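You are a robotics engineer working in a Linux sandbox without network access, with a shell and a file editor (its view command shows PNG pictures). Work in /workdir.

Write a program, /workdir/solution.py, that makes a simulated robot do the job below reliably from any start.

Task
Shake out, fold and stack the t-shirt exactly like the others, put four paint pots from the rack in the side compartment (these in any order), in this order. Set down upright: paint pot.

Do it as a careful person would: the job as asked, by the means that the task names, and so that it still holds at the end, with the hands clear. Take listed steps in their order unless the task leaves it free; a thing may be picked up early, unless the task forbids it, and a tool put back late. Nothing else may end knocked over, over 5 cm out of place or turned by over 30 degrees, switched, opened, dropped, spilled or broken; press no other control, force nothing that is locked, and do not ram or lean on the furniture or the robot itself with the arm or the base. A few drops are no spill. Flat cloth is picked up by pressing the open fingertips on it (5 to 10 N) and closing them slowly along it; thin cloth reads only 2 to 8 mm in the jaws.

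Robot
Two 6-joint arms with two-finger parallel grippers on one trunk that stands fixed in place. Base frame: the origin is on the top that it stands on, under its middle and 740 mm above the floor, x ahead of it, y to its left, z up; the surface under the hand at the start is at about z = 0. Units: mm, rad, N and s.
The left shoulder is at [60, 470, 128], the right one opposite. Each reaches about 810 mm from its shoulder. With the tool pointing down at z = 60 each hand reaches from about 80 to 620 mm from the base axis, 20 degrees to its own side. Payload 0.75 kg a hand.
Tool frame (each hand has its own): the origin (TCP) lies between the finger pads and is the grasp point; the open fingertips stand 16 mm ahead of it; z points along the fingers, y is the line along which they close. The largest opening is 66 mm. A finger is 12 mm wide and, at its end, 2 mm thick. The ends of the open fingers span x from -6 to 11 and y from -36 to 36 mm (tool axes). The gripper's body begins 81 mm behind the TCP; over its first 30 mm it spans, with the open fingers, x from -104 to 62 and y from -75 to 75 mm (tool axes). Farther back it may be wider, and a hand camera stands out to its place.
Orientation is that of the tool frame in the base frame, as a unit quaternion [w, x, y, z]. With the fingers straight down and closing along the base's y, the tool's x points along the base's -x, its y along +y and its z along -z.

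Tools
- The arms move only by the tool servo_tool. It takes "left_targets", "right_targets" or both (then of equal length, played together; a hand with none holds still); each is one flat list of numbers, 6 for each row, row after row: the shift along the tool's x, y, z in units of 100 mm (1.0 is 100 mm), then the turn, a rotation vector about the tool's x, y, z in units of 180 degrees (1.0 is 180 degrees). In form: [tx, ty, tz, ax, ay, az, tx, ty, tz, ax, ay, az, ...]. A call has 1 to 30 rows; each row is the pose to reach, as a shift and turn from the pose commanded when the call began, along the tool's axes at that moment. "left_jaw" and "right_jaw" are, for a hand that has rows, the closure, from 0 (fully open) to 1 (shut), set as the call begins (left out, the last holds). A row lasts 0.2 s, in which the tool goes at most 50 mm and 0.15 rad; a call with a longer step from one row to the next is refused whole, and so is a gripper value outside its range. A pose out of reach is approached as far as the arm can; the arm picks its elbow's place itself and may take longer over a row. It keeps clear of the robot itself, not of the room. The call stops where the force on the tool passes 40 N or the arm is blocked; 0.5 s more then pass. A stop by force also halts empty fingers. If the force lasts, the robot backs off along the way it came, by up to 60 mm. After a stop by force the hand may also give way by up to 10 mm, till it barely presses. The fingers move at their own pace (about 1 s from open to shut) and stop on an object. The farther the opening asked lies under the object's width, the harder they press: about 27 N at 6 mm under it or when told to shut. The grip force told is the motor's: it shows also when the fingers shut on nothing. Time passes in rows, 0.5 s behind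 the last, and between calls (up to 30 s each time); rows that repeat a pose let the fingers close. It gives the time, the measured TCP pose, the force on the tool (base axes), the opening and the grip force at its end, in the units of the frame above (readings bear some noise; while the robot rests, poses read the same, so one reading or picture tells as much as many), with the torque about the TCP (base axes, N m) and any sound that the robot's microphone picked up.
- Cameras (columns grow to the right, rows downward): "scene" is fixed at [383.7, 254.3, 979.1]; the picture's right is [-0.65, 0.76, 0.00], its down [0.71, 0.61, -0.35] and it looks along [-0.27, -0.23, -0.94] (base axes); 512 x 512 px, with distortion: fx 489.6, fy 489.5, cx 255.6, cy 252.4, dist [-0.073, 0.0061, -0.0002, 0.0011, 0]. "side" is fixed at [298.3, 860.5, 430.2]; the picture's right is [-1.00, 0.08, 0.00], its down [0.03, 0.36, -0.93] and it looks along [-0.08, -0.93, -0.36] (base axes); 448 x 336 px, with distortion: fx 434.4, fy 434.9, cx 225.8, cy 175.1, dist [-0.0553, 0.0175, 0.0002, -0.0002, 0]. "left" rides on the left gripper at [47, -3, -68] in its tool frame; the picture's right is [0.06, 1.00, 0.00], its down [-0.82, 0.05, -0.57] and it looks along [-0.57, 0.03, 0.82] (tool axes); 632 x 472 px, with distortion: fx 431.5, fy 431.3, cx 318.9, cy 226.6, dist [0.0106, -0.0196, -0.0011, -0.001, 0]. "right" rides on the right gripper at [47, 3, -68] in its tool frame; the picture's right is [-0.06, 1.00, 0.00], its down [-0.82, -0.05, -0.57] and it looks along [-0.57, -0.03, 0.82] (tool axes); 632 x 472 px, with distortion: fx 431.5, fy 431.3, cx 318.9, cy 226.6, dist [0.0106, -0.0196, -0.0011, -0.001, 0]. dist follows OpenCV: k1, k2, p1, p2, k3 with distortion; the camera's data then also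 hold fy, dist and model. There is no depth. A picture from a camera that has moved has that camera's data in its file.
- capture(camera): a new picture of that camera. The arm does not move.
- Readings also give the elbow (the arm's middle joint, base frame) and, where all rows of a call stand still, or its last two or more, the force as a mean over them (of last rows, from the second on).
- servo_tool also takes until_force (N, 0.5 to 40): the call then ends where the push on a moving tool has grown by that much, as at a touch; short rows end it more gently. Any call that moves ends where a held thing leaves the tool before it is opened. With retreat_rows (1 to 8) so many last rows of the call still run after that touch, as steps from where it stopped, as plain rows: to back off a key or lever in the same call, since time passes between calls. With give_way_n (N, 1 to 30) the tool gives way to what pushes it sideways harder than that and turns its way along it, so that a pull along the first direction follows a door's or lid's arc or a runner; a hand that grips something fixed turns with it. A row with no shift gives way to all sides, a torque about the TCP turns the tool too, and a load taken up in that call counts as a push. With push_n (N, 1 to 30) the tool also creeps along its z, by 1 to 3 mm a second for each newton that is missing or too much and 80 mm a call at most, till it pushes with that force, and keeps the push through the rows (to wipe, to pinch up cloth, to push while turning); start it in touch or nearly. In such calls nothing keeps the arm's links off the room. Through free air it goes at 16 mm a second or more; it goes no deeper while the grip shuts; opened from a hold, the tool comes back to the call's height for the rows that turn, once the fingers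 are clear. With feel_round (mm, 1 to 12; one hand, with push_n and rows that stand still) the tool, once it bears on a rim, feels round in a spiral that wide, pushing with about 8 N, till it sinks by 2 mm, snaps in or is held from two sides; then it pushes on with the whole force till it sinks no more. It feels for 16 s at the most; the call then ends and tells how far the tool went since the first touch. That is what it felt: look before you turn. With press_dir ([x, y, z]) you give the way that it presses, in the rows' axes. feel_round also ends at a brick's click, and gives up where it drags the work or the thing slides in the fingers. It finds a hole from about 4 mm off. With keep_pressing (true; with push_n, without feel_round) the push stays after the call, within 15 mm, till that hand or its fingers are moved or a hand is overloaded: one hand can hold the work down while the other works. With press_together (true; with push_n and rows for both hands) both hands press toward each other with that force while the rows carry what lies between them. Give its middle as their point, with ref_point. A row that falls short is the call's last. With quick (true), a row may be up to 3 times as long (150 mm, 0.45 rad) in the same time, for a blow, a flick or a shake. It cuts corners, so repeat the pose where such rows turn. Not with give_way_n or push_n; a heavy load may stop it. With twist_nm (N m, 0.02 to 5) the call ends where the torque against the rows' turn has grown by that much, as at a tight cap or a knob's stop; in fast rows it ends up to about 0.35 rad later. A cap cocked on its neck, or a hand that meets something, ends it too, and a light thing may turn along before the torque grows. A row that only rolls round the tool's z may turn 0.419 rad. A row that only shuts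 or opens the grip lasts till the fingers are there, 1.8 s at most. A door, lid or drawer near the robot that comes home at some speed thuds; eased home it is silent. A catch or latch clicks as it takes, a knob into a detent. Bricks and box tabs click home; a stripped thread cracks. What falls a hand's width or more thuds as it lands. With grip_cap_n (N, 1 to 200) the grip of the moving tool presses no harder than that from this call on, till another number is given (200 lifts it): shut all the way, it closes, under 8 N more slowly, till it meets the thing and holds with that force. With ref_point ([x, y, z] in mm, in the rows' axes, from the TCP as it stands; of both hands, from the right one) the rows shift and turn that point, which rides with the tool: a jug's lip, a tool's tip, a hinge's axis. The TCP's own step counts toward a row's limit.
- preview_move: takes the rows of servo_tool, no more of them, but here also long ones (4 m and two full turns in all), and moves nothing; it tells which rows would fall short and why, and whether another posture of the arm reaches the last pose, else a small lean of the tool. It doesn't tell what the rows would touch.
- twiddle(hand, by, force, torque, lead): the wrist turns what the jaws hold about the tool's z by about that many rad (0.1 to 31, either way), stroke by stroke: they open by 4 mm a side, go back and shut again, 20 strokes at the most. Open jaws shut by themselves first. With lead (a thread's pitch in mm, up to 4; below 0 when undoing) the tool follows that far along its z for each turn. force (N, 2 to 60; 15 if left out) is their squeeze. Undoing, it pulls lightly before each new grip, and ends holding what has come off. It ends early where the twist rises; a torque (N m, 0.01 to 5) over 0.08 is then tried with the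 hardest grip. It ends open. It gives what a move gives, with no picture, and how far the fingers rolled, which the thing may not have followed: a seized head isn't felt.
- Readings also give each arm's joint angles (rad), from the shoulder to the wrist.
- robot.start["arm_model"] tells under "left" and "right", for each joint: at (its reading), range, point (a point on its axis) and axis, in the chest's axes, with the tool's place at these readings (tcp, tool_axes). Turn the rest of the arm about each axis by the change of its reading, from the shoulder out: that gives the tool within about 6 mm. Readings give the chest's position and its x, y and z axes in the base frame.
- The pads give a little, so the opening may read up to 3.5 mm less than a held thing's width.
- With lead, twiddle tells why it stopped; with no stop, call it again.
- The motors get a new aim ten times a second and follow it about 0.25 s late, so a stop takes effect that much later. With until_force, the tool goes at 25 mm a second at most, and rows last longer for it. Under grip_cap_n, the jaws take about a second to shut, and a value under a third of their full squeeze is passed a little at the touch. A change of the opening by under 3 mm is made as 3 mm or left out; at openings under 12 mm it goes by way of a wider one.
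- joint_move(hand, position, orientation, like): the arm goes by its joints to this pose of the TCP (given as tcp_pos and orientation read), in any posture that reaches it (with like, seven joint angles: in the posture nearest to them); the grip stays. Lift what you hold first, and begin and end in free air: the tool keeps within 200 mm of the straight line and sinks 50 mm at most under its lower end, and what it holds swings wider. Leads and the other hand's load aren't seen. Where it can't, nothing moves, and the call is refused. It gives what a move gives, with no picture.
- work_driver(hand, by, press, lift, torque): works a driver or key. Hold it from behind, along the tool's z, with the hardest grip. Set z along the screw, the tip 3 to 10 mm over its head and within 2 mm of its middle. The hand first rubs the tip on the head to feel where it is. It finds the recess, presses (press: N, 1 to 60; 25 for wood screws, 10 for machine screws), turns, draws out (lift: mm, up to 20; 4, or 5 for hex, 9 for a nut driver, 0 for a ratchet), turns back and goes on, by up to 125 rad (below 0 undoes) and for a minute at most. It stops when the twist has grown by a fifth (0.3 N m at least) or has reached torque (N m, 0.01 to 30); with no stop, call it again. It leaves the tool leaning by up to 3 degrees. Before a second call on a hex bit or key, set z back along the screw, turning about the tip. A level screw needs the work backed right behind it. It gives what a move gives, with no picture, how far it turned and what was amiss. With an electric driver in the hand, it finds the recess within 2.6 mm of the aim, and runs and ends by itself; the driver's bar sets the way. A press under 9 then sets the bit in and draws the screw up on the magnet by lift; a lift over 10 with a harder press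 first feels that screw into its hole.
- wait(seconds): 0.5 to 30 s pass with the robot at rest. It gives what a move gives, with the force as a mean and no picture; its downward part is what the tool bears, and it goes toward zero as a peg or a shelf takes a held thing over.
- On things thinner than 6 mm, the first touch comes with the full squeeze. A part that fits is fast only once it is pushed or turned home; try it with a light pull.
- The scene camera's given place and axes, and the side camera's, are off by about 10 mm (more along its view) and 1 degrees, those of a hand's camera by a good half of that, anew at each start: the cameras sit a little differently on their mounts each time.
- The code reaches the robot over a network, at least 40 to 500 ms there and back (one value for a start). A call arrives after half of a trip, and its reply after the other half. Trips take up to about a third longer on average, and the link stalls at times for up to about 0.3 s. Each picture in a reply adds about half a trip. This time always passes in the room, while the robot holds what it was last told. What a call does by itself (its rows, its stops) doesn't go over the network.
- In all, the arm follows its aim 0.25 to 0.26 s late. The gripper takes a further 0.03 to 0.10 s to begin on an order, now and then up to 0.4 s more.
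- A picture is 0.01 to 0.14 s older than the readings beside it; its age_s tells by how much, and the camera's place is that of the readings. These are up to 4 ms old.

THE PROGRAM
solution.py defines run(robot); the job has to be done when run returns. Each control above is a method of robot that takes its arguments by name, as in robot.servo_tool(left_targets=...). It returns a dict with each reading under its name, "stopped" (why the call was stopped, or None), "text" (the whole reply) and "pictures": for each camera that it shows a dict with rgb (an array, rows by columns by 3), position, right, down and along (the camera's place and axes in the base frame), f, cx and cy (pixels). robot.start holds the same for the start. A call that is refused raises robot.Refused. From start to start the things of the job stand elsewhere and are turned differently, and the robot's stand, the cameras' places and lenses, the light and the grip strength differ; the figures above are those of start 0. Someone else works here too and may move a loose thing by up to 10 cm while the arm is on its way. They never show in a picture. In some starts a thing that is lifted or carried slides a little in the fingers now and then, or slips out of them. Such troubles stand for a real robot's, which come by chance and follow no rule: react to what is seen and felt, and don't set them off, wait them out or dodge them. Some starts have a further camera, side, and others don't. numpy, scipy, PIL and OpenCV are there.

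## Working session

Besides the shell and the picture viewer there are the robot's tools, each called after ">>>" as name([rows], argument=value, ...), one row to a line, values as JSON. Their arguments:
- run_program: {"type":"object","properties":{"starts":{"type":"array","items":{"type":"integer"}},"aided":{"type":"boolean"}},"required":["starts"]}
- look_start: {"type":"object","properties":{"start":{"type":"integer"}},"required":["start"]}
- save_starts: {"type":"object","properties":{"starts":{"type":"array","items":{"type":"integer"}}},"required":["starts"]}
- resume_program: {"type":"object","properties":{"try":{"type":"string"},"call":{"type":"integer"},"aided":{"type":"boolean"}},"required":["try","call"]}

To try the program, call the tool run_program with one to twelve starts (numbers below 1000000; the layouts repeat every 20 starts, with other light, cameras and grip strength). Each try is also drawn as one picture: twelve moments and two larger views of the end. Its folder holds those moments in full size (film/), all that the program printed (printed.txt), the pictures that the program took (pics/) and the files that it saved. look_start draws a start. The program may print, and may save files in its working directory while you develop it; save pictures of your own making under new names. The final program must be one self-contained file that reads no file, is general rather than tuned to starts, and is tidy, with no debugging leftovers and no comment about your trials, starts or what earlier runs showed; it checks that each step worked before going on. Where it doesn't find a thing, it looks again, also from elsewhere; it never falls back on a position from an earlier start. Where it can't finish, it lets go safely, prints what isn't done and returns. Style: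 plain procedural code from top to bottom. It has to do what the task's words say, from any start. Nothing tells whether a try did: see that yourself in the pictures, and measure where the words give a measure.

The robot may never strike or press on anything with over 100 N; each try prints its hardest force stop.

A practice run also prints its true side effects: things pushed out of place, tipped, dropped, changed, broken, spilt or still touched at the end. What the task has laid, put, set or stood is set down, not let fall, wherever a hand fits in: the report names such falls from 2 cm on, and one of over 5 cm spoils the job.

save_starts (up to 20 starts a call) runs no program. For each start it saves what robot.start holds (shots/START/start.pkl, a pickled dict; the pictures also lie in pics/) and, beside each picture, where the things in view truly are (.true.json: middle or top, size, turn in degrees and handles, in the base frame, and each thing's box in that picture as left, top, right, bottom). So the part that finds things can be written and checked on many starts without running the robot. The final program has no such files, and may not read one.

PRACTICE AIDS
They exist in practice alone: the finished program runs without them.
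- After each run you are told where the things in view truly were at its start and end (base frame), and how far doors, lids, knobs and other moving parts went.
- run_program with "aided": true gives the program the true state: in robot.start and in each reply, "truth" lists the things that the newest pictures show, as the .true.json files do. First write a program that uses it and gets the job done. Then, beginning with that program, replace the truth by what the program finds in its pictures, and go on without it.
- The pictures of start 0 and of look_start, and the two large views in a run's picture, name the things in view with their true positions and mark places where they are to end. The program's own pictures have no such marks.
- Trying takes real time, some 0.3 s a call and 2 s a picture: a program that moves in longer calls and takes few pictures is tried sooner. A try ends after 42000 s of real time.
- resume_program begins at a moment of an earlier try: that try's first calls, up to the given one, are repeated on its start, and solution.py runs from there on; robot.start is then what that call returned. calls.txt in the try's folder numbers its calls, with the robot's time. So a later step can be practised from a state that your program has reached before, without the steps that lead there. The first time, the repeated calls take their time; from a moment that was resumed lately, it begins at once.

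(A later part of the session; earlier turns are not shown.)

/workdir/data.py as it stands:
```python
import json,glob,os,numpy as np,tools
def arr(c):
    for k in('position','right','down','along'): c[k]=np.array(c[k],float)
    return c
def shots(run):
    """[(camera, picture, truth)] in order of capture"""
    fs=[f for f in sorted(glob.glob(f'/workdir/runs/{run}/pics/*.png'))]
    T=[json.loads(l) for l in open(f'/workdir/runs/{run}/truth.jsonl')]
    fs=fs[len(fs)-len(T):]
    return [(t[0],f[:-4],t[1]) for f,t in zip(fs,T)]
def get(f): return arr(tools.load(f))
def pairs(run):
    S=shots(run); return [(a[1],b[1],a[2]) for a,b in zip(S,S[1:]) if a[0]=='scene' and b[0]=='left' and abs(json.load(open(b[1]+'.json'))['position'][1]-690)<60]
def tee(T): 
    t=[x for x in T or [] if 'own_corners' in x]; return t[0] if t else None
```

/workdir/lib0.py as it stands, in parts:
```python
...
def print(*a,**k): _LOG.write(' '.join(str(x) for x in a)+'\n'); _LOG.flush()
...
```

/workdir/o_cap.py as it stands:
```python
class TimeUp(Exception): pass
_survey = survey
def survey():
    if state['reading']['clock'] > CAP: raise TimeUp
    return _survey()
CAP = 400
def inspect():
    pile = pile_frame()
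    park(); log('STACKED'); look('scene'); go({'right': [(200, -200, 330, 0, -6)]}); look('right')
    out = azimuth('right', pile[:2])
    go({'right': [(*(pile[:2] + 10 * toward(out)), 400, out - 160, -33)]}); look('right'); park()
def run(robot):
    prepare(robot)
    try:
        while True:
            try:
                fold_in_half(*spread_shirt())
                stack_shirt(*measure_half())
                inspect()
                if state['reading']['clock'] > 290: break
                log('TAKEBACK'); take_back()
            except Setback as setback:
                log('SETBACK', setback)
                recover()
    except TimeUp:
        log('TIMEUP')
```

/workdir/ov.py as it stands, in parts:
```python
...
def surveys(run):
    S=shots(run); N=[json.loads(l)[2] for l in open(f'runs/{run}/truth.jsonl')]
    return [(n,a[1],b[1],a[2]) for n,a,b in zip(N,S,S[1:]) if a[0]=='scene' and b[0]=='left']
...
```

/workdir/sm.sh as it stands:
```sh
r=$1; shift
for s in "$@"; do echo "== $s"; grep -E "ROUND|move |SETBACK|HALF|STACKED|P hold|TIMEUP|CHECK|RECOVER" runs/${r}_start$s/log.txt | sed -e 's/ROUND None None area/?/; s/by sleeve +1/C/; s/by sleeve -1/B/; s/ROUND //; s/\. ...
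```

```bash
cd /workdir && cat parts/h_fold.py parts/i_pots.py parts/z_run.py; cat dbg.py
```

```text
# ---------------------------------------------------------------- folding and stacking

# From the print's lower edge to the hem, from its tips to the neck, and from the neck to a good fold.
PRINT_TO_HEM, PRINT_TO_NECK, UPPER_HALF = 248, 117, 234


def fold_in_half(mask, frame):
    """Lifts the shirt by the middle of both sides and draws it down again with its lower half underneath."""
    slack = np.clip(PRINT_TO_HEM - extent(mask, frame, 1, [-135, 135])[:, 1], -5, 20)
    lines, places = state["fold_line"] - slack / 2, np.arange(20, 110, 15)
    slopes, offsets = np.polyfit(places, extent(mask, frame, 0, places), 1)
    right, left = placed(frame, np.c_[offsets + slopes * lines + [16, -16], lines])
    log('  F hold', frame, right, left, round(radius('right', right)), lines)  # DBG
    pinch({"right": aimed("right", right, frame[2] + 90), "left": aimed("left", left, frame[2] + 90)}, width=32)
    angle, span, _ = hold_line()
    span += 8
    carry((*right, 150, angle, span), (450, 115, 330, 84, span), step=36)
    shake(*HANDS, depth=45)
    peek()  # DBG
    carry((612, 58, 270, 86, span), (612, 58, 185, 86, span), step=36)
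    peek()  # DBG
    carry((555, 115, 175, 86, span), (400, 128, 90, 85, span), (205, 138, 32, 84, span), step=36)
    let_go(*HANDS, width=32)


def measure_half():
    """The halved shirt's silhouette, the frame at the middle of its fold and the neck's distance from it.

    A shirt that is folded unevenly is opened again."""
    mask, _, printed = survey()
    if area(printed) < 7000:
        raise Setback("the shirt was not folded in half")
    frame = squared(mask, np.r_[GRID[mask].mean(0), 174])
    neck = PRINT_TO_NECK - np.percentile(local(frame, GRID[printed])[:, 1], 0.5)
    length = -extent(mask, frame, 1, np.arange(-150, 151, 25))[:, 0]
    width = np.diff(extent(mask, frame, 0, [-20])[0])[0]
    log('HALF', frame, round(neck), area(printed), round(width), np.int32(length[::2]))  # DBG
    if abs(width - 350) < 30 and abs(neck - UPPER_HALF) < 13 and length.max() < 258:
        return mask, frame, neck
    state["fold_line"] += np.clip((UPPER_HALF - neck) / 2, -8, 8)
    pinches = by_shoulders(mask, np.r_[placed(frame, [0, -neck]), frame[2]], -1)
    if pinches:
        pinch(pinches)
        lay_by_shoulders()
    raise Setback("the fold was uneven")


def stack_shirt(mask, frame, neck):
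    """Lifts the halved shirt by one fold line and lays it on the pile to and fro, which turns both sides under."""
    pile, along = pile_frame(), toward(frame[2])
    top, bottom = extent(mask, frame, 1, [-101])[0, 0], extent(mask, frame, 1, [-86])[0, 1]
    # The hem ends beyond the shoulder or short of it; the left hand has to gather both.
    gather = np.clip(max(7 - top - neck, 2 * (neck - UPPER_HALF)) + 24, 30, 50)
    width = min(66, gather + 20)
    left, right = placed(frame, [[-101, top + width / 2 - 5], [-86, bottom - 19]])
    pinch({"right": (*right, azimuth("right", right) - 162), "left": (*left, frame[2] - 270)},
          width=28, sweep=(width, (gather + 5 - width / 2) * along))
    angle, span, _ = hold_line()
    span += 8
    log('  P hold', round(top), round(gather), opening('left'), opening('right'), right, left, round(span), round(np.linalg.norm(tcp('left') - tcp('right'))))  # DBG

    def station(left, right):
        """Each hand's distance in from the pile's near edge and its height over the pile."""
        aside, rise = np.subtract(right, left)
        length = np.sqrt(span ** 2 - aside ** 2 - rise ** 2)
        return (*placed(pile, [right[0] + 5 - PILE_HALF[0], length / 2 + 11]), PILE_TOP + right[1],
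                pile[2] + 180 - heading([length, aside]), span, np.degrees(np.arcsin(rise / span)))

    carry((*right, 150, angle, span), (260, 150, 400, angle + 20, span), (330, 40, 450, 80, span), step=36)
    shake(*HANDS, depth=50)
    carry(station((-95, 400), (-95, 400)), step=36)
    peek()  # DBG
    carry(station((-8, 327), (52, 355)), step=30)
    peek()  # DBG
    carry(station((176, 164), (243, 208)), step=30)
    peek()  # DBG
    carry(station((85, 112), (108, 135)), station((22, 50), (24, 55)), station((24, 28), (24, 28)), step=30)
    peek()  # DBG
    let_go(*HANDS, width=30)


def closeup():  # DBG
    if state.get('pics'):  # DBG
        look('left'); look('right')  # DBG


def peek():  # DBG
    if state.get('pics'):  # DBG
        look('scene')  # DBG
        try: state['robot'].capture(camera='side'); dbg.N[0] += 1  # DBG
        except state['robot'].Refused: pass  # DBG


# ---------------------------------------------------------------- the pots

COMPARTMENT, COMPARTMENT_HALF = np.array([-127.0, 0]), np.array([42.0, 144])
SLOTS = (46, -4, -54, -104, 100)
OUTLOOKS = ((170, -40, 300, 90, 0), (380, 10, 300, 60, 0))
BOX_FLOOR, GRASP_DEPTH, CARRY_HEIGHT = 4.0, 14.0, 108.0


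def in_compartment(box, spot):
    return np.all(np.abs(local(box, spot) - COMPARTMENT) < COMPARTMENT_HALF - 8)


def hand_view():
    """The right hand's picture, with the camera placed by the wide open fingers that it sees."""
    camera = look("right")
    if "hand_shift" not in state:
        shift = calibrate_hand(camera, tcp("right"), tool_axes("right"))
        log('   hand', state.get('hand_fix'))  # DBG
        if shift is None:
            return camera
        state["hand_shift"] = shift
    return corrected(camera, np.r_[tool_axes("right") @ state["hand_shift"], 0, 0, 0])


def settle(place, step=25):
    """Moves the right hand's TCP to a place by its readings, which trail the command."""
    go({"right": [state["goal"]["right"][:3] + place - tcp("right")]}, step=step)


def pick_pot(colour, spot, others):
    """Centres the right hand on a pot's lid by its camera and grips the pot."""
    def clearance(yaw):
        fingers = spot + np.outer([-42, 42], toward(yaw + 90))
        return min([40.0] + [np.linalg.norm(fingers - other, axis=1).min() for other in others])

    yaw = max((90, 45, 0, 135), key=clearance)
    go({"right": [(*spot, 190, yaw), (*spot, 94, yaw)]}, jaws={"right": 66})
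    lid = measure_lid(hand_view(), colour, np.r_[spot, POT_HEIGHT + 5])
    log('   lid', colour, state.get('lid_fit'))  # DBG
    if lid is None:
        raise Setback(f"the {colour} pot is not where it was")
    settle(lid + [0, 0, 26])
    for depth in (GRASP_DEPTH, GRASP_DEPTH, GRASP_DEPTH, None):
        lid = measure_lid(hand_view(), colour, lid)
        if lid is None:
            raise Setback(f"the {colour} pot is not where it was")
        miss = lid - [0, 0, GRASP_DEPTH] - tcp("right")
        log('   lid', state.get('lid_fit'), 'miss', miss)  # DBG
        if depth is None or np.all(np.abs(miss) < [3, 3, 6]):
            break
        settle(lid - [0, 0, GRASP_DEPTH])
    grip({"right": 0}, grip_cap_n=18)
    if not 25 < opening("right") < 38:
        raise Setback(f"the {colour} pot was not gripped")
    return POT_HEIGHT - (lid[2] - tcp("right")[2])


def place_pot(box, slot, height):
    """Carries the held pot, whose foot is this far below the TCP, round the pile to a slot and sets it down."""
    spot, entry = placed(box, [[COMPARTMENT[0], slot], [COMPARTMENT[0], -185]])
    x, y, z = state["goal"]["right"][:3]
    clear = np.array([x, y]) + 4 * toward(azimuth("right", (x, y)))
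    go({"right": [(*clear, z + 20), (*clear, CARRY_HEIGHT), (*entry, CARRY_HEIGHT, 45), (*spot, CARRY_HEIGHT, box[2]),
                  (*spot, BOX_RIM + height + 8)]})
    if opening("right") < 25:
        raise Setback("the pot slipped from the fingers")
    score, across = rim_score(hand_view()), axes(box[2])[0]
    shift = max(range(-20, 21), key=lambda shift: score(box + np.r_[shift * across, 0]))
    log('   walls', shift, round(score(box + np.r_[shift * across, 0]), 3))  # DBG
    place = np.r_[spot + shift * across, BOX_FLOOR + height]
    settle(place + [0, 0, 20])
    press({"right": place}, least=4)
    grip({"right": 48})
    go({"right": [(*state["goal"]["right"][:2], 150)]})


def survey_pots(pile):
    """Where each pot stands; those that the scene camera misses are sought with the hand's camera."""
    park()
    scene = look("scene")
    pots = {colour: find_pot(scene, colour, pile) for colour in HUES}
    for outlook in OUTLOOKS:
        if any(spot is None for spot in pots.values()):
            go({"right": [outlook]})
            camera = look("right")
            pots = {colour: find_pot(camera, colour, pile) if spot is None else spot for colour, spot in pots.items()}
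    log('POTS', pots)  # DBG
    return {colour: spot for colour, spot in pots.items() if spot is not None}


def move_pots(box, pile):
    """Puts the pots in the side compartment; returns the colours of those that are not there."""
    filled_slots = {}
    for _ in range(10):
        pots = survey_pots(pile)
        stowed = {colour: local(box, spot)[1] for colour, spot in pots.items() if in_compartment(box, spot)}
        waiting = [colour for colour in pots if colour not in stowed]
        taken = [*stowed.values(), *(slot for colour, slot in filled_slots.items() if colour not in pots)]
        free = [slot for slot in SLOTS if all(abs(slot - other) > 34 for other in taken)]
        if not waiting or not free:
            break
        colour = max(waiting, key=lambda colour: pots[colour][1])
        try:
            place_pot(box, free[0], pick_pot(colour, pots[colour], [pots[other] for other in pots if other != colour]))
            filled_slots[colour] = free[0]
        except Setback as setback:
            log('SETBACK', setback)  # DBG
            grip({"right": 60})
            go({"right": [(*state["goal"]["right"][:2], 190)]})
    return [colour for colour in HUES if colour not in stowed]


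# ---------------------------------------------------------------- the job

def prepare(robot):
    """Parks the arms and calibrates the scene camera."""
    state["robot"] = robot
    state["reading"].update(robot.start)
    for hand in HANDS:
        adopt_reading(hand)
    for hand in HANDS:
        jump(hand, PARK[hand])
    state["scene_fix"] = calibrate_scene(call("capture", camera="scene")["pictures"]["scene"])
    np.save('fix.npy', state["scene_fix"])  # DBG


def run(robot):
    prepare(robot)
"""development logging only"""
import numpy as np, json, os, time, pickle
np.set_printoptions(precision=1,suppress=True,linewidth=200,legacy='1.25')
_LOG=open('log.txt','a'); N=[0]; T=[time.time()]
def log(*a): _LOG.write(' '.join(str(np.round(x,2)) if isinstance(x,float) else str(x) for x in a)+'\n'); _LOG.flush()
def startno(): return int(os.getcwd().split('start')[-1].split('_')[0])
def runno(): return int(os.path.basename(os.getcwd()).split('_')[0])
def called(state,name,arguments,r):
    N[0]+=1; dt=time.time()-T[0]; T[0]=time.time()
    if name=='capture':
        c=arguments['camera']; t=[x for x in r.get('truth') or [] if 'own_corners' in x]
        log(f'#{N[0]} cap',c,*[f"TRUE {np.int32(x['own_corners']).tolist()} {np.int32(x['neck']).tolist()} {x['lies_open']} {x['top_z']}" for x in t])
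        with open('truth.jsonl','a') as f: f.write(json.dumps([c,r.get('truth'),N[0]])+'\n')
        return
    s=f"#{N[0]}[{dt:.0f}s] {name[:5]} t={r['clock']:.1f} {(r['stopped'] or '')[:90]}"
    for h in('left','right'):
        p=np.array(r[h+'_tcp_pos']); s+=f" | {h[0]} {np.round(p).astype(int)} e={np.round(p-state['goal'][h][:3]).astype(int)} F={np.int32(r[h+'_contact_force'])} w={r[h+'_gripper_width']}"
    log(s)
    with open('text.txt','a') as f: f.write(f'#{N[0]} '+r['text']+'\n')
def first_scene(robot):
    if robot.start['clock']==0: return robot.start['pictures']['scene']
    import glob,data; return data.get(sorted(glob.glob(f'/workdir/runs/*_start{startno()}/pics/000_scene.png'))[0][:-4])
```

```bash
cd /workdir && python -c "
import ov
print([s[0] for s in ov.surveys('033_start42')])
" && bash sm.sh 033 42 40 && cat build.py ed.py tc.py
```

```text
[5, 21, 52, 85, 105, 128, 147, 164]
== 42
? 30152 p 0.0|? 56908 p 0.0|? 77316 p 0.0|C  106720 p 2296.0|>shoulders 1|open  124592 p 0.0|>side -1|open  153620 p 0.0|>shoulders 1|ready  130336 p 8148.0
HALF [210.4 294.9 173.4] 10696.0 94196.0 346 [-182  185 -242  230 -218  190 -169  173] [229 234 237 247 238 241 239 234 234] -2|  P hold -103 -237 42 7.0 2.6 [220.3 207.2] [408.3 168.4] 184 178|STACKED|
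== 40
? 32340 p 708.0|? 51992 p 0.0|C  116384 p 0.0|>shoulders 1|ready  120168 p 10172.0
SETBACK stopped in row 2 (right hand): the held thing left the tool; the commanded pose is now the measured one|ready  114704 p 8596.0
HALF [210.3 299.1 174.7] 9424.0 93568.0 354 [-181  185 -204  201 -207  198 -183  172] [240 240 242 244 246 247 250 249 249] 14|  P hold -87 -245 50 6.2 4.0 [222.5 211.6] [417.9 192.4] 182 173|STACKED|
"""python build.py [override.py | --final]: parts -> main.py and solution.py"""
import glob,sys,re
src=''.join(open(f).read() for f in sorted(glob.glob('/workdir/parts/*.py'))).rstrip()+'\n'
open('/workdir/main.py','w').write(src)
if sys.argv[1:]==['--final']:
    src=''.join(l for l in src.splitlines(True) if not l.rstrip().endswith('# DBG'))
elif sys.argv[1:]: src+='\n\n'+open(sys.argv[1]).read()
open('/workdir/solution.py','w').write(src)
def sub(f,a,b):
    f=f'/workdir/parts/{f}.py'; s=open(f).read(); assert s.count(a)==1,(f,a,s.count(a)); open(f,'w').write(s.replace(a,b))
def between(f,a,b,new):
    f=f'/workdir/parts/{f}.py'; s=open(f).read(); i=s.index(a); j=s.index(b,i) if b else len(s); open(f,'w').write(s[:i]+new+s[j:])
"""true corners of the stacked shirt in the pile frame (across: - is the compartment side; along: - is the collar end)"""
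import sys,json,re,numpy as np,main as M
for s in sys.argv[2:]:
    run=f'runs/{sys.argv[1]}_start{s}'; L=open(run+'/log.txt').read().split('\n'); R=[json.loads(l) for l in open(run+'/truth.jsonl')]
    for i,l in enumerate(L):
        if not l.startswith('STACKED'): continue
        n=[int(re.match(r'#(\d+)',x).group(1)) for x in L[i:] if ' cap ' in x][0]
        A=[x for c,T,k in R if k<=n+5 for x in T or []]; p=[x for x in A if x['name']=='folded t-shirt' and x['centre'][2]>30][-1]; t=[x for x in A if 'neck' in x][-1]
        fr=np.r_[p['centre'][:2],M.wrap(p['yaw'],90)]; q=lambda v:M.local(fr,np.array(v)[...,:2]).round().astype(int).tolist()
        c=np.array(q(t['corners'])); c=c[np.lexsort((c[:,0],c[:,1]>0))]
        b=[x for x in L[:i] if x.startswith('BOX')][-1]; box=np.array(re.match(r'BOX \[(.*?)\]',b).group(1).split(),float)
        print(s,'out',(np.abs(c)-M.PILE_HALF).round().astype(int).tolist(),'mid',q(t['centre']),'neck',q(t['neck']),t['neck'][2],'own',q(t['own_corners']),'top',t['top_z'],'aim',q(M.placed(box,M.PILE_IN_BOX)),round(box[2]-fr[2],1))
```

```bash
cd /workdir && python build.py o_cap.py && timeout 500 python dry.py 033_start42 5,21,52,85,105,128,147,164,164,164 0 2>&1 | tail -50
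```

```text
ROUND None None area 30152.0 print 0.0
BOX [ 357.5 -146.1   -0.8] pile [ 362.8 -193.2    0.5] wall 23.49 0.08
ROUND None None area 56908.0 print 0.0
   far end [497.6  58. ] 591 686
BOX [ 357.9 -146.1   -1.3] pile [ 362.  -194.    -0.2] wall 22.62 0.08
ROUND None None area 77316.0 print 0.0
   far end [515.6  86.7] 569 719
   NEAR left [203 582 421] r=182
   NEAR left [203 582 421] r=182
   stretch 576 530 [0.]
BOX [ 357.7 -146.1   -1. ] pile [ 362.9 -193.1    0.6] wall 23.06 0.08
   fits {'open': 0.65, 'by sleeve +1': 0.9, 'by sleeve -1': 0.79}
ROUND by sleeve +1 [305.  155.   47.8] area 106720.0 print 2296.0
   move lay_by_shoulders 1 {'right': [497, 85, 51], 'left': [216, 338, -39]}
   NEAR left [236 502 496] r=180
   NEAR left [236 502 496] r=180
   stretch 376 416 [0. 0.]
   NEAR left [220 529 429] r=171
BOX [ 357.5 -146.1   -0.8] pile [ 362.6 -192.5    0.7] wall 23.49 0.08
   fits {'open': 0.79}
ROUND open [669.8 255.6 171.3] area 124592.0 print 0.0
   move lay_by_side -1 {'right': [536, 50, 47], 'left': [224, 180, -22]}
   side hold 156 333
   NEAR left [231 527  37] r=181
   NEAR left [231 527  37] r=181
   NEAR left [231 527  37] r=181
BOX [ 353.5 -151.7   -1.6] pile [ 358.1 -198.8   -1.1] wall 20 0.08
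   fits {'open': 0.84}
ROUND open [261.8  72.8  73.2] area 153620.0 print 0.0
   move lay_by_shoulders 1 {'right': [465, 95, 54], 'left': [106, 211, -79]}
   NEAR left [207 363 341] r=182
   NEAR left [236 498 496] r=179
   NEAR left [236 498 496] r=179
   stretch 376 416 [0. 0.]
   NEAR left [220 525 428] r=170
BOX [ 353.9 -151.7   -2.1] pile [ 357.5 -198.8   -0.8] wall 20 0.08
   body [448.2 288.7 166. ] [339 339 338 340 339 337 339 336 334] -8 [225 235 222]
ROUND ready [448.2 288.7 166. ] area 130336.0 print 8148.0
  F hold [448.2 288.7 166. ] [427.8 136.4] [502.2 435.4] 709 [-17. -17.]
   NEAR left [239 462  33] r=179
   NEAR left [239 462  33] r=179
   NEAR left [239 462  33] r=179
   NEAR left [244 462 178] r=185
BOX [ 353.7 -151.7   -1.9] pile [ 357.6 -198.7   -0.8] wall 20 0.08
HALF [210.4 294.9 173.4] 234 10696.0 346 [234 237 247 238 241 240 234]
   MISSED {'left': 3.5}
   MISSED {'left': 3.5}
  P hold -237 35 3.5 3.5 [220.3 207.2] [412.3 169.9] 191 183
STACKED
```

```bash
cd /workdir && cp -r parts parts_034
```

```text
(no output)
```

>>> run_program(starts=[44,45,46,47,48,49,50,51,52,53,54,55], aided=true)

```text
start 44: the program ran to its end; ended at 401 s after 195 calls; force stops 0; side effects: none; picture: runs/034_start44/film.png
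truly, at the start (base frame, mm): teal t-shirt middle [325.0, 336.0, 30.0], its own corners (two of the hem, then the upper outer ends) [[365.0, 266.0, 2.0], [353.0, 348.0, 5.0], [394.0, 387.0, 1.0], [301.0, 234.0, 1.0]], the middle of its top edge [273.0, 422.0, 9.0], 17% lying open; paint pot middle [136.0, -56.0, 30.0], turned 92.0 degrees; side compartment top [358.0, -6.0, 4.0], turned 96.0 degrees; paint pot middle [138.0, -116.0, 30.0], turned 92.0 degrees; paint pot middle [134.0, 4.0, 30.0], turned 92.0 degrees; paint pot middle [140.0, -176.0, 30.0], turned 92.0 degrees; folded t-shirt middle [379.0, -177.0, 35.0], turned 96.0 degrees; gift box middle [370.0, -130.0, 15.0], turned 96.0 degrees; folded t-shirt middle [369.0, -184.0, 14.0], turned 95.0 degrees; rack middle [137.0, -86.0, 5.0], turned 92.0 degrees
truly, at the end (base frame, mm): teal t-shirt middle [430.0, 326.0, 8.0], its own corners (two of the hem, then the upper outer ends) [[220.0, 466.0, 11.0], [492.0, 630.0, 5.0], [335.0, 308.0, 1.0], [338.0, 111.0, 1.0]], the middle of its top edge [520.0, 129.0, 4.0], 62% lying open; paint pot middle [136.0, -56.0, 30.0], turned 92.0 degrees; side compartment top [358.0, -6.0, 4.0], turned 96.0 degrees; paint pot middle [138.0, -116.0, 30.0], turned 92.0 degrees; paint pot middle [134.0, 4.0, 30.0], turned 92.0 degrees; paint pot middle [140.0, -176.0, 30.0], turned 92.0 degrees; gift box middle [371.0, -131.0, 15.0], turned 96.0 degrees; folded t-shirt middle [379.0, -177.0, 35.0], turned 96.0 degrees; folded t-shirt middle [370.0, -184.0, 14.0], turned 95.0 degrees; rack middle [137.0, -86.0, 5.0], turned 92.0 degrees

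start 45: the program ran to its end; ended at 420 s after 229 calls; force stops 0; side effects: none; picture: runs/034_start45/film.png
truly, at the start (base frame, mm): teal t-shirt middle [324.0, 345.0, 30.0], its own corners (two of the hem, then the upper outer ends) [[391.0, 389.0, 2.0], [310.0, 372.0, 5.0], [269.0, 411.0, 1.0], [427.0, 327.0, 1.0]], the middle of its top edge [240.0, 288.0, 9.0], 17% lying open; paint pot middle [154.0, -123.0, 30.0], turned 96.0 degrees; side compartment top [365.0, 5.0, 4.0], turned 90.0 degrees; paint pot middle [159.0, -182.0, 30.0], turned 96.0 degrees; paint pot middle [148.0, -63.0, 30.0], turned 96.0 degrees; paint pot middle [142.0, -3.0, 30.0], turned 96.0 degrees; folded t-shirt middle [369.0, -167.0, 35.0], turned 91.0 degrees; gift box middle [365.0, -120.0, 15.0], turned 90.0 degrees; folded t-shirt middle [363.0, -169.0, 14.0], turned 89.0 degrees; rack middle [151.0, -93.0, 5.0], turned 96.0 degrees
truly, at the end (base frame, mm): teal t-shirt middle [309.0, 295.0, 6.0], its own corners (two of the hem, then the upper outer ends) [[530.0, 509.0, 2.0], [217.0, 527.0, 19.0], [57.0, 266.0, 23.0], [523.0, 127.0, 12.0]], the middle of its top edge [256.0, 157.0, 2.0], 83% lying open; paint pot middle [154.0, -123.0, 30.0], turned 96.0 degrees; side compartment top [359.0, 7.0, 4.0], turned 91.0 degrees; paint pot middle [159.0, -182.0, 30.0], turned 96.0 degrees; paint pot middle [148.0, -63.0, 30.0], turned 96.0 degrees; paint pot middle [142.0, -3.0, 30.0], turned 96.0 degrees; rack middle [151.0, -93.0, 5.0], turned 96.0 degrees

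start 46: the program ran to its end; ended at 408 s after 214 calls; force stops 0; side effects: tee is still touched; picture: runs/034_start46/film.png
truly, at the start (base frame, mm): teal t-shirt middle [318.0, 333.0, 30.0], its own corners (two of the hem, then the upper outer ends) [[272.0, 268.0, 2.0], [341.0, 314.0, 5.0], [395.0, 293.0, 1.0], [216.0, 312.0, 1.0]], the middle of its top edge [375.0, 418.0, 9.0], 17% lying open; paint pot middle [138.0, -172.0, 30.0], turned 87.0 degrees; side compartment top [362.0, -26.0, 4.0], turned 89.0 degrees; paint pot middle [148.0, 8.0, 30.0], turned 87.0 degrees; paint pot middle [145.0, -52.0, 30.0], turned 87.0 degrees; paint pot middle [141.0, -112.0, 30.0], turned 87.0 degrees; gift box middle [360.0, -152.0, 15.0], turned 89.0 degrees; folded t-shirt middle [362.0, -199.0, 35.0], turned 89.0 degrees; rack middle [143.0, -82.0, 5.0], turned 87.0 degrees; folded t-shirt middle [356.0, -199.0, 14.0], turned 88.0 degrees
truly, at the end (base frame, mm): teal t-shirt middle [268.0, 268.0, 8.0], its own corners (two of the hem, then the upper outer ends) [[201.0, 532.0, 2.0], [512.0, 409.0, 2.0], [478.0, 108.0, 13.0], [58.0, 249.0, 48.0]], the middle of its top edge [240.0, 266.0, 6.0], 66% lying open; paint pot middle [138.0, -172.0, 30.0], turned 87.0 degrees; side compartment top [362.0, -26.0, 4.0], turned 89.0 degrees; paint pot middle [148.0, 8.0, 30.0], turned 87.0 degrees; paint pot middle [145.0, -52.0, 30.0], turned 87.0 degrees; paint pot middle [141.0, -112.0, 30.0], turned 87.0 degrees; rack middle [143.0, -82.0, 5.0], turned 87.0 degrees

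start 47: the program ran to its end; ended at 407 s after 218 calls; force stops 0; side effects: tee is still touched; picture: runs/034_start47/film.png
truly, at the start (base frame, mm): teal t-shirt middle [317.0, 334.0, 30.0], its own corners (two of the hem, then the upper outer ends) [[256.0, 281.0, 2.0], [334.0, 309.0, 5.0], [381.0, 277.0, 1.0], [212.0, 337.0, 1.0]], the middle of its top edge [391.0, 402.0, 9.0], 17% lying open; paint pot middle [150.0, -54.0, 30.0], turned 91.0 degrees; side compartment top [365.0, -19.0, 4.0], turned 87.0 degrees; paint pot middle [152.0, -174.0, 30.0], turned 91.0 degrees; paint pot middle [149.0, 6.0, 30.0], turned 91.0 degrees; paint pot middle [151.0, -114.0, 30.0], turned 91.0 degrees; folded t-shirt middle [360.0, -191.0, 35.0], turned 88.0 degrees; gift box middle [359.0, -144.0, 15.0], turned 87.0 degrees; folded t-shirt middle [354.0, -191.0, 14.0], turned 87.0 degrees; rack middle [150.0, -84.0, 5.0], turned 91.0 degrees
truly, at the end (base frame, mm): teal t-shirt middle [387.0, 328.0, 7.0], its own corners (two of the hem, then the upper outer ends) [[169.0, 499.0, 3.0], [166.0, 166.0, 5.0], [520.0, 69.0, 1.0], [476.0, 596.0, 4.0]], the middle of its top edge [411.0, 324.0, 3.0], 73% lying open; paint pot middle [150.0, -54.0, 30.0], turned 91.0 degrees; side compartment top [365.0, -19.0, 4.0], turned 87.0 degrees; paint pot middle [152.0, -174.0, 30.0], turned 91.0 degrees; paint pot middle [149.0, 6.0, 30.0], turned 91.0 degrees; paint pot middle [151.0, -114.0, 30.0], turned 91.0 degrees; gift box middle [359.0, -144.0, 15.0], turned 87.0 degrees; folded t-shirt middle [360.0, -191.0, 35.0], turned 88.0 degrees; folded t-shirt middle [354.0, -191.0, 14.0], turned 87.0 degrees; rack middle [150.0, -84.0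, 5.0], turned 91.0 degrees

start 48: the program ran to its end; ended at 416 s after 199 calls; force stops 0; side effects: none; picture: runs/034_start48/film.png
truly, at the start (base frame, mm): teal t-shirt middle [314.0, 337.0, 30.0], its own corners (two of the hem, then the upper outer ends) [[234.0, 328.0, 2.0], [314.0, 307.0, 5.0], [334.0, 253.0, 1.0], [230.0, 400.0, 1.0]], the middle of its top edge [414.0, 350.0, 9.0], 17% lying open; paint pot middle [137.0, -183.0, 30.0], turned 83.0 degrees; side compartment top [370.0, -28.0, 4.0], turned 89.0 degrees; paint pot middle [144.0, -124.0, 30.0], turned 83.0 degrees; paint pot middle [151.0, -64.0, 30.0], turned 83.0 degrees; paint pot middle [158.0, -4.0, 30.0], turned 83.0 degrees; gift box middle [367.0, -154.0, 15.0], turned 89.0 degrees; folded t-shirt middle [370.0, -200.0, 35.0], turned 89.0 degrees; folded t-shirt middle [364.0, -201.0, 14.0], turned 88.0 degrees; rack middle [147.0, -94.0, 5.0], turned 83.0 degrees
truly, at the end (base frame, mm): teal t-shirt middle [322.0, 307.0, 6.0], its own corners (two of the hem, then the upper outer ends) [[544.0, 512.0, 11.0], [256.0, 552.0, 13.0], [75.0, 228.0, 22.0], [536.0, 129.0, 4.0]], the middle of its top edge [281.0, 201.0, 2.0], 82% lying open; paint pot middle [137.0, -183.0, 30.0], turned 83.0 degrees; side compartment top [370.0, -28.0, 4.0], turned 89.0 degrees; paint pot middle [144.0, -124.0, 30.0], turned 83.0 degrees; paint pot middle [151.0, -64.0, 30.0], turned 83.0 degrees; paint pot middle [158.0, -4.0, 30.0], turned 83.0 degrees; rack middle [147.0, -94.0, 5.0], turned 83.0 degrees

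start 49: the program ran to its end; ended at 421 s after 219 calls; force stops 0; side effects: none; picture: runs/034_start49/film.png
truly, at the start (base frame, mm): teal t-shirt middle [321.0, 333.0, 30.0], its own corners (two of the hem, then the upper outer ends) [[308.0, 254.0, 2.0], [351.0, 325.0, 5.0], [407.0, 330.0, 1.0], [238.0, 270.0, 1.0]], the middle of its top edge [336.0, 433.0, 9.0], 17% lying open; paint pot middle [154.0, -110.0, 30.0], turned 91.0 degrees; side compartment top [355.0, 2.0, 4.0], turned 91.0 degrees; paint pot middle [155.0, -170.0, 30.0], turned 91.0 degrees; paint pot middle [153.0, 10.0, 30.0], turned 91.0 degrees; paint pot middle [153.0, -50.0, 30.0], turned 91.0 degrees; folded t-shirt middle [363.0, -169.0, 35.0], turned 92.0 degrees; gift box middle [358.0, -123.0, 15.0], turned 91.0 degrees; folded t-shirt middle [356.0, -173.0, 14.0], turned 91.0 degrees; rack middle [154.0, -80.0, 5.0], turned 91.0 degrees
truly, at the end (base frame, mm): teal t-shirt middle [276.0, 441.0, 19.0], its own corners (two of the hem, then the upper outer ends) [[284.0, 411.0, 35.0], [308.0, 298.0, 8.0], [246.0, 246.0, 4.0], [269.0, 486.0, 39.0]], the middle of its top edge [213.0, 371.0, 23.0], 27% lying open; paint pot middle [154.0, -110.0, 30.0], turned 91.0 degrees; side compartment top [355.0, 2.0, 4.0], turned 91.0 degrees; paint pot middle [155.0, -170.0, 30.0], turned 91.0 degrees; paint pot middle [153.0, 10.0, 30.0], turned 91.0 degrees; paint pot middle [153.0, -50.0, 30.0], turned 91.0 degrees; folded t-shirt middle [363.0, -169.0, 35.0], turned 92.0 degrees; folded t-shirt middle [356.0, -173.0, 14.0], turned 91.0 degrees; gift box middle [358.0, -123.0, 15.0], turned 91.0 degrees

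start 50: the program ran to its end; ended at 441 s after 215 calls; force stops 0; side effects: none; picture: runs/034_start50/film.png
truly, at the start (base frame, mm): teal t-shirt middle [326.0, 336.0, 30.0], its own corners (two of the hem, then the upper outer ends) [[373.0, 271.0, 2.0], [352.0, 351.0, 5.0], [389.0, 395.0, 1.0], [312.0, 232.0, 1.0]], the middle of its top edge [265.0, 417.0, 9.0], 18% lying open; paint pot middle [154.0, -9.0, 30.0], turned 93.0 degrees; side compartment top [378.0, -8.0, 4.0], turned 90.0 degrees; paint pot middle [157.0, -69.0, 30.0], turned 93.0 degrees; paint pot middle [163.0, -189.0, 30.0], turned 93.0 degrees; paint pot middle [160.0, -129.0, 30.0], turned 93.0 degrees; folded t-shirt middle [383.0, -180.0, 35.0], turned 91.0 degrees; gift box middle [379.0, -133.0, 15.0], turned 90.0 degrees; folded t-shirt middle [376.0, -183.0, 14.0], turned 90.0 degrees; rack middle [158.0, -99.0, 5.0], turned 93.0 degrees
truly, at the end (base frame, mm): teal t-shirt middle [392.0, -173.0, 59.0], its own corners (two of the hem, then the upper outer ends) [[277.0, -170.0, 47.0], [279.0, -83.0, 42.0], [391.0, -177.0, 53.0], [372.0, -122.0, 47.0]], the middle of its top edge [281.0, -184.0, 59.0], 27% lying open; paint pot middle [154.0, -9.0, 30.0], turned 93.0 degrees; side compartment top [378.0, -8.0, 4.0], turned 90.0 degrees; paint pot middle [157.0, -69.0, 30.0], turned 93.0 degrees; paint pot middle [163.0, -189.0, 30.0], turned 93.0 degrees; paint pot middle [160.0, -129.0, 30.0], turned 93.0 degrees; folded t-shirt middle [383.0, -180.0, 35.0], turned 91.0 degrees; folded t-shirt middle [376.0, -183.0, 14.0], turned 90.0 degrees; gift box middle [379.0, -133.0, 15.0], turned 90.0 degrees; rack middle [158.0, -99.0, 5.0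], turned 93.0 degrees

start 51: the program ran to its end; ended at 451 s after 219 calls; force stops 0; side effects: none; picture: runs/034_start51/film.png
truly, at the start (base frame, mm): teal t-shirt middle [325.0, 344.0, 30.0], its own corners (two of the hem, then the upper outer ends) [[399.0, 375.0, 2.0], [316.0, 373.0, 5.0], [282.0, 419.0, 1.0], [423.0, 308.0, 1.0]], the middle of its top edge [233.0, 304.0, 9.0], 17% lying open; paint pot middle [155.0, -170.0, 30.0], turned 90.0 degrees; side compartment top [380.0, -23.0, 4.0], turned 89.0 degrees; paint pot middle [155.0, 10.0, 30.0], turned 90.0 degrees; paint pot middle [155.0, -50.0, 30.0], turned 90.0 degrees; paint pot middle [155.0, -110.0, 30.0], turned 90.0 degrees; gift box middle [378.0, -148.0, 15.0], turned 89.0 degrees; folded t-shirt middle [381.0, -195.0, 35.0], turned 90.0 degrees; folded t-shirt middle [375.0, -196.0, 14.0], turned 88.0 degrees; rack middle [155.0, -80.0, 5.0], turned 90.0 degrees
truly, at the end (base frame, mm): teal t-shirt middle [315.0, 275.0, 8.0], its own corners (two of the hem, then the upper outer ends) [[457.0, 427.0, 3.0], [409.0, 136.0, 2.0], [316.0, 138.0, 7.0], [355.0, 525.0, 7.0]], the middle of its top edge [431.0, 250.0, 6.0], 49% lying open; paint pot middle [155.0, -170.0, 30.0], turned 90.0 degrees; side compartment top [380.0, -23.0, 4.0], turned 89.0 degrees; paint pot middle [155.0, 10.0, 30.0], turned 90.0 degrees; paint pot middle [155.0, -50.0, 30.0], turned 90.0 degrees; paint pot middle [155.0, -110.0, 30.0], turned 90.0 degrees; folded t-shirt middle [381.0, -195.0, 35.0], turned 90.0 degrees; folded t-shirt middle [375.0, -196.0, 14.0], turned 88.0 degrees; gift box middle [378.0, -148.0, 15.0], turned 89.0 degrees

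start 52: the program ran to its end; ended at 453 s after 219 calls; force stops 0; side effects: none; picture: runs/034_start52/film.png
truly, at the start (base frame, mm): teal t-shirt middle [324.0, 346.0, 30.0], its own corners (two of the hem, then the upper outer ends) [[386.0, 396.0, 2.0], [307.0, 371.0, 5.0], [262.0, 406.0, 1.0], [428.0, 338.0, 1.0]], the middle of its top edge [246.0, 281.0, 9.0], 17% lying open; paint pot middle [158.0, 5.0, 30.0], turned 91.0 degrees; side compartment top [362.0, -4.0, 4.0], turned 94.0 degrees; paint pot middle [160.0, -115.0, 30.0], turned 91.0 degrees; paint pot middle [160.0, -175.0, 30.0], turned 91.0 degrees; paint pot middle [159.0, -55.0, 30.0], turned 91.0 degrees; folded t-shirt middle [379.0, -175.0, 35.0], turned 95.0 degrees; gift box middle [371.0, -129.0, 15.0], turned 94.0 degrees; folded t-shirt middle [369.0, -181.0, 14.0], turned 94.0 degrees; rack middle [159.0, -85.0, 5.0], turned 91.0 degrees
truly, at the end (base frame, mm): teal t-shirt middle [402.0, 326.0, 9.0], its own corners (two of the hem, then the upper outer ends) [[302.0, 365.0, 6.0], [442.0, 608.0, 14.0], [226.0, 441.0, 1.0], [513.0, 89.0, 22.0]], the middle of its top edge [297.0, 175.0, 2.0], 58% lying open; paint pot middle [158.0, 5.0, 30.0], turned 91.0 degrees; side compartment top [361.0, -4.0, 4.0], turned 94.0 degrees; paint pot middle [160.0, -115.0, 30.0], turned 91.0 degrees; paint pot middle [160.0, -175.0, 30.0], turned 91.0 degrees; paint pot middle [159.0, -55.0, 30.0], turned 91.0 degrees; gift box middle [371.0, -129.0, 15.0], turned 94.0 degrees; folded t-shirt middle [378.0, -176.0, 35.0], turned 95.0 degrees; folded t-shirt middle [369.0, -182.0, 14.0], turned 94.0 degrees; rack middle [159.0, -85.0, 5.0], turned 91.0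 degrees

start 53: the program ran to its end; ended at 419 s after 207 calls; force stops 0; side effects: none; picture: runs/034_start53/film.png
truly, at the start (base frame, mm): teal t-shirt middle [325.0, 335.0, 30.0], its own corners (two of the hem, then the upper outer ends) [[362.0, 264.0, 2.0], [353.0, 346.0, 5.0], [396.0, 384.0, 1.0], [296.0, 235.0, 1.0]], the middle of its top edge [277.0, 424.0, 9.0], 18% lying open; paint pot middle [163.0, 6.0, 30.0], turned 85.0 degrees; side compartment top [365.0, 5.0, 4.0], turned 90.0 degrees; paint pot middle [149.0, -173.0, 30.0], turned 85.0 degrees; paint pot middle [154.0, -114.0, 30.0], turned 85.0 degrees; paint pot middle [159.0, -54.0, 30.0], turned 85.0 degrees; folded t-shirt middle [369.0, -167.0, 35.0], turned 91.0 degrees; gift box middle [365.0, -120.0, 15.0], turned 90.0 degrees; folded t-shirt middle [363.0, -169.0, 14.0], turned 89.0 degrees; rack middle [156.0, -84.0, 5.0], turned 85.0 degrees
truly, at the end (base frame, mm): teal t-shirt middle [326.0, 282.0, 7.0], its own corners (two of the hem, then the upper outer ends) [[476.0, 436.0, 2.0], [427.0, 115.0, 14.0], [292.0, 71.0, 2.0], [378.0, 478.0, 1.0]], the middle of its top edge [437.0, 274.0, 9.0], 51% lying open; paint pot middle [163.0, 6.0, 30.0], turned 85.0 degrees; side compartment top [363.0, 5.0, 4.0], turned 90.0 degrees; paint pot middle [149.0, -173.0, 30.0], turned 85.0 degrees; paint pot middle [154.0, -114.0, 30.0], turned 85.0 degrees; paint pot middle [159.0, -54.0, 30.0], turned 85.0 degrees; folded t-shirt middle [368.0, -167.0, 35.0], turned 91.0 degrees; folded t-shirt middle [361.0, -169.0, 14.0], turned 90.0 degrees; gift box middle [363.0, -120.0, 15.0], turned 90.0 degrees

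start 54: the program ran to its end; ended at 419 s after 175 calls; force stops 0; side effects: none; picture: runs/034_start54/film.png
truly, at the start (base frame, mm): teal t-shirt middle [315.0, 345.0, 30.0], its own corners (two of the hem, then the upper outer ends) [[278.0, 416.0, 2.0], [287.0, 333.0, 5.0], [244.0, 296.0, 1.0], [344.0, 445.0, 1.0]], the middle of its top edge [364.0, 256.0, 9.0], 17% lying open; paint pot middle [151.0, -190.0, 30.0], turned 92.0 degrees; side compartment top [385.0, -10.0, 4.0], turned 83.0 degrees; paint pot middle [144.0, -10.0, 30.0], turned 92.0 degrees; paint pot middle [149.0, -130.0, 30.0], turned 92.0 degrees; paint pot middle [146.0, -70.0, 30.0], turned 92.0 degrees; folded t-shirt middle [369.0, -182.0, 35.0], turned 84.0 degrees; gift box middle [371.0, -135.0, 15.0], turned 83.0 degrees; folded t-shirt middle [363.0, -178.0, 14.0], turned 83.0 degrees; rack middle [148.0, -100.0, 5.0], turned 92.0 degrees
truly, at the end (base frame, mm): teal t-shirt middle [422.0, 298.0, 7.0], its own corners (two of the hem, then the upper outer ends) [[445.0, 606.0, 3.0], [305.0, 404.0, 2.0], [443.0, 60.0, 4.0], [241.0, 344.0, 2.0]], the middle of its top edge [405.0, 113.0, 5.0], 55% lying open; paint pot middle [151.0, -190.0, 30.0], turned 92.0 degrees; side compartment top [385.0, -10.0, 4.0], turned 83.0 degrees; paint pot middle [144.0, -10.0, 30.0], turned 92.0 degrees; paint pot middle [149.0, -130.0, 30.0], turned 92.0 degrees; paint pot middle [146.0, -70.0, 30.0], turned 92.0 degrees; gift box middle [371.0, -135.0, 15.0], turned 83.0 degrees; folded t-shirt middle [369.0, -182.0, 35.0], turned 84.0 degrees; folded t-shirt middle [363.0, -178.0, 14.0], turned 83.0 degrees; rack middle [148.0, -100.0, 5.0], turned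 92.0 degrees

start 55: the program ran to its end; ended at 438 s after 201 calls; force stops 0; side effects: none; picture: runs/034_start55/film.png
truly, at the start (base frame, mm): teal t-shirt middle [327.0, 339.0, 30.0], its own corners (two of the hem, then the upper outer ends) [[396.0, 297.0, 2.0], [345.0, 363.0, 5.0], [361.0, 418.0, 1.0], [355.0, 238.0, 1.0]], the middle of its top edge [239.0, 389.0, 9.0], 17% lying open; paint pot middle [143.0, -188.0, 30.0], turned 84.0 degrees; side compartment top [367.0, -26.0, 4.0], turned 90.0 degrees; paint pot middle [156.0, -69.0, 30.0], turned 84.0 degrees; paint pot middle [163.0, -9.0, 30.0], turned 84.0 degrees; paint pot middle [150.0, -129.0, 30.0], turned 84.0 degrees; folded t-shirt middle [371.0, -198.0, 35.0], turned 91.0 degrees; gift box middle [368.0, -151.0, 15.0], turned 90.0 degrees; folded t-shirt middle [365.0, -200.0, 14.0], turned 90.0 degrees; rack middle [153.0, -99.0, 5.0], turned 84.0 degrees
truly, at the end (base frame, mm): teal t-shirt middle [312.0, 288.0, 7.0], its own corners (two of the hem, then the upper outer ends) [[461.0, 438.0, 2.0], [413.0, 203.0, 2.0], [317.0, 111.0, 8.0], [368.0, 479.0, 3.0]], the middle of its top edge [422.0, 276.0, 6.0], 52% lying open; paint pot middle [143.0, -188.0, 30.0], turned 84.0 degrees; side compartment top [367.0, -26.0, 4.0], turned 90.0 degrees; paint pot middle [156.0, -69.0, 30.0], turned 84.0 degrees; paint pot middle [163.0, -9.0, 30.0], turned 84.0 degrees; paint pot middle [150.0, -129.0, 30.0], turned 84.0 degrees; rack middle [153.0, -99.0, 5.0], turned 84.0 degrees; gift box middle [368.0, -151.0, 15.0], turned 90.0 degrees; folded t-shirt middle [372.0, -198.0, 35.0], turned 91.0 degrees; folded t-shirt middle [365.0, -200.0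, 14.0], turned 90.0 degrees
```

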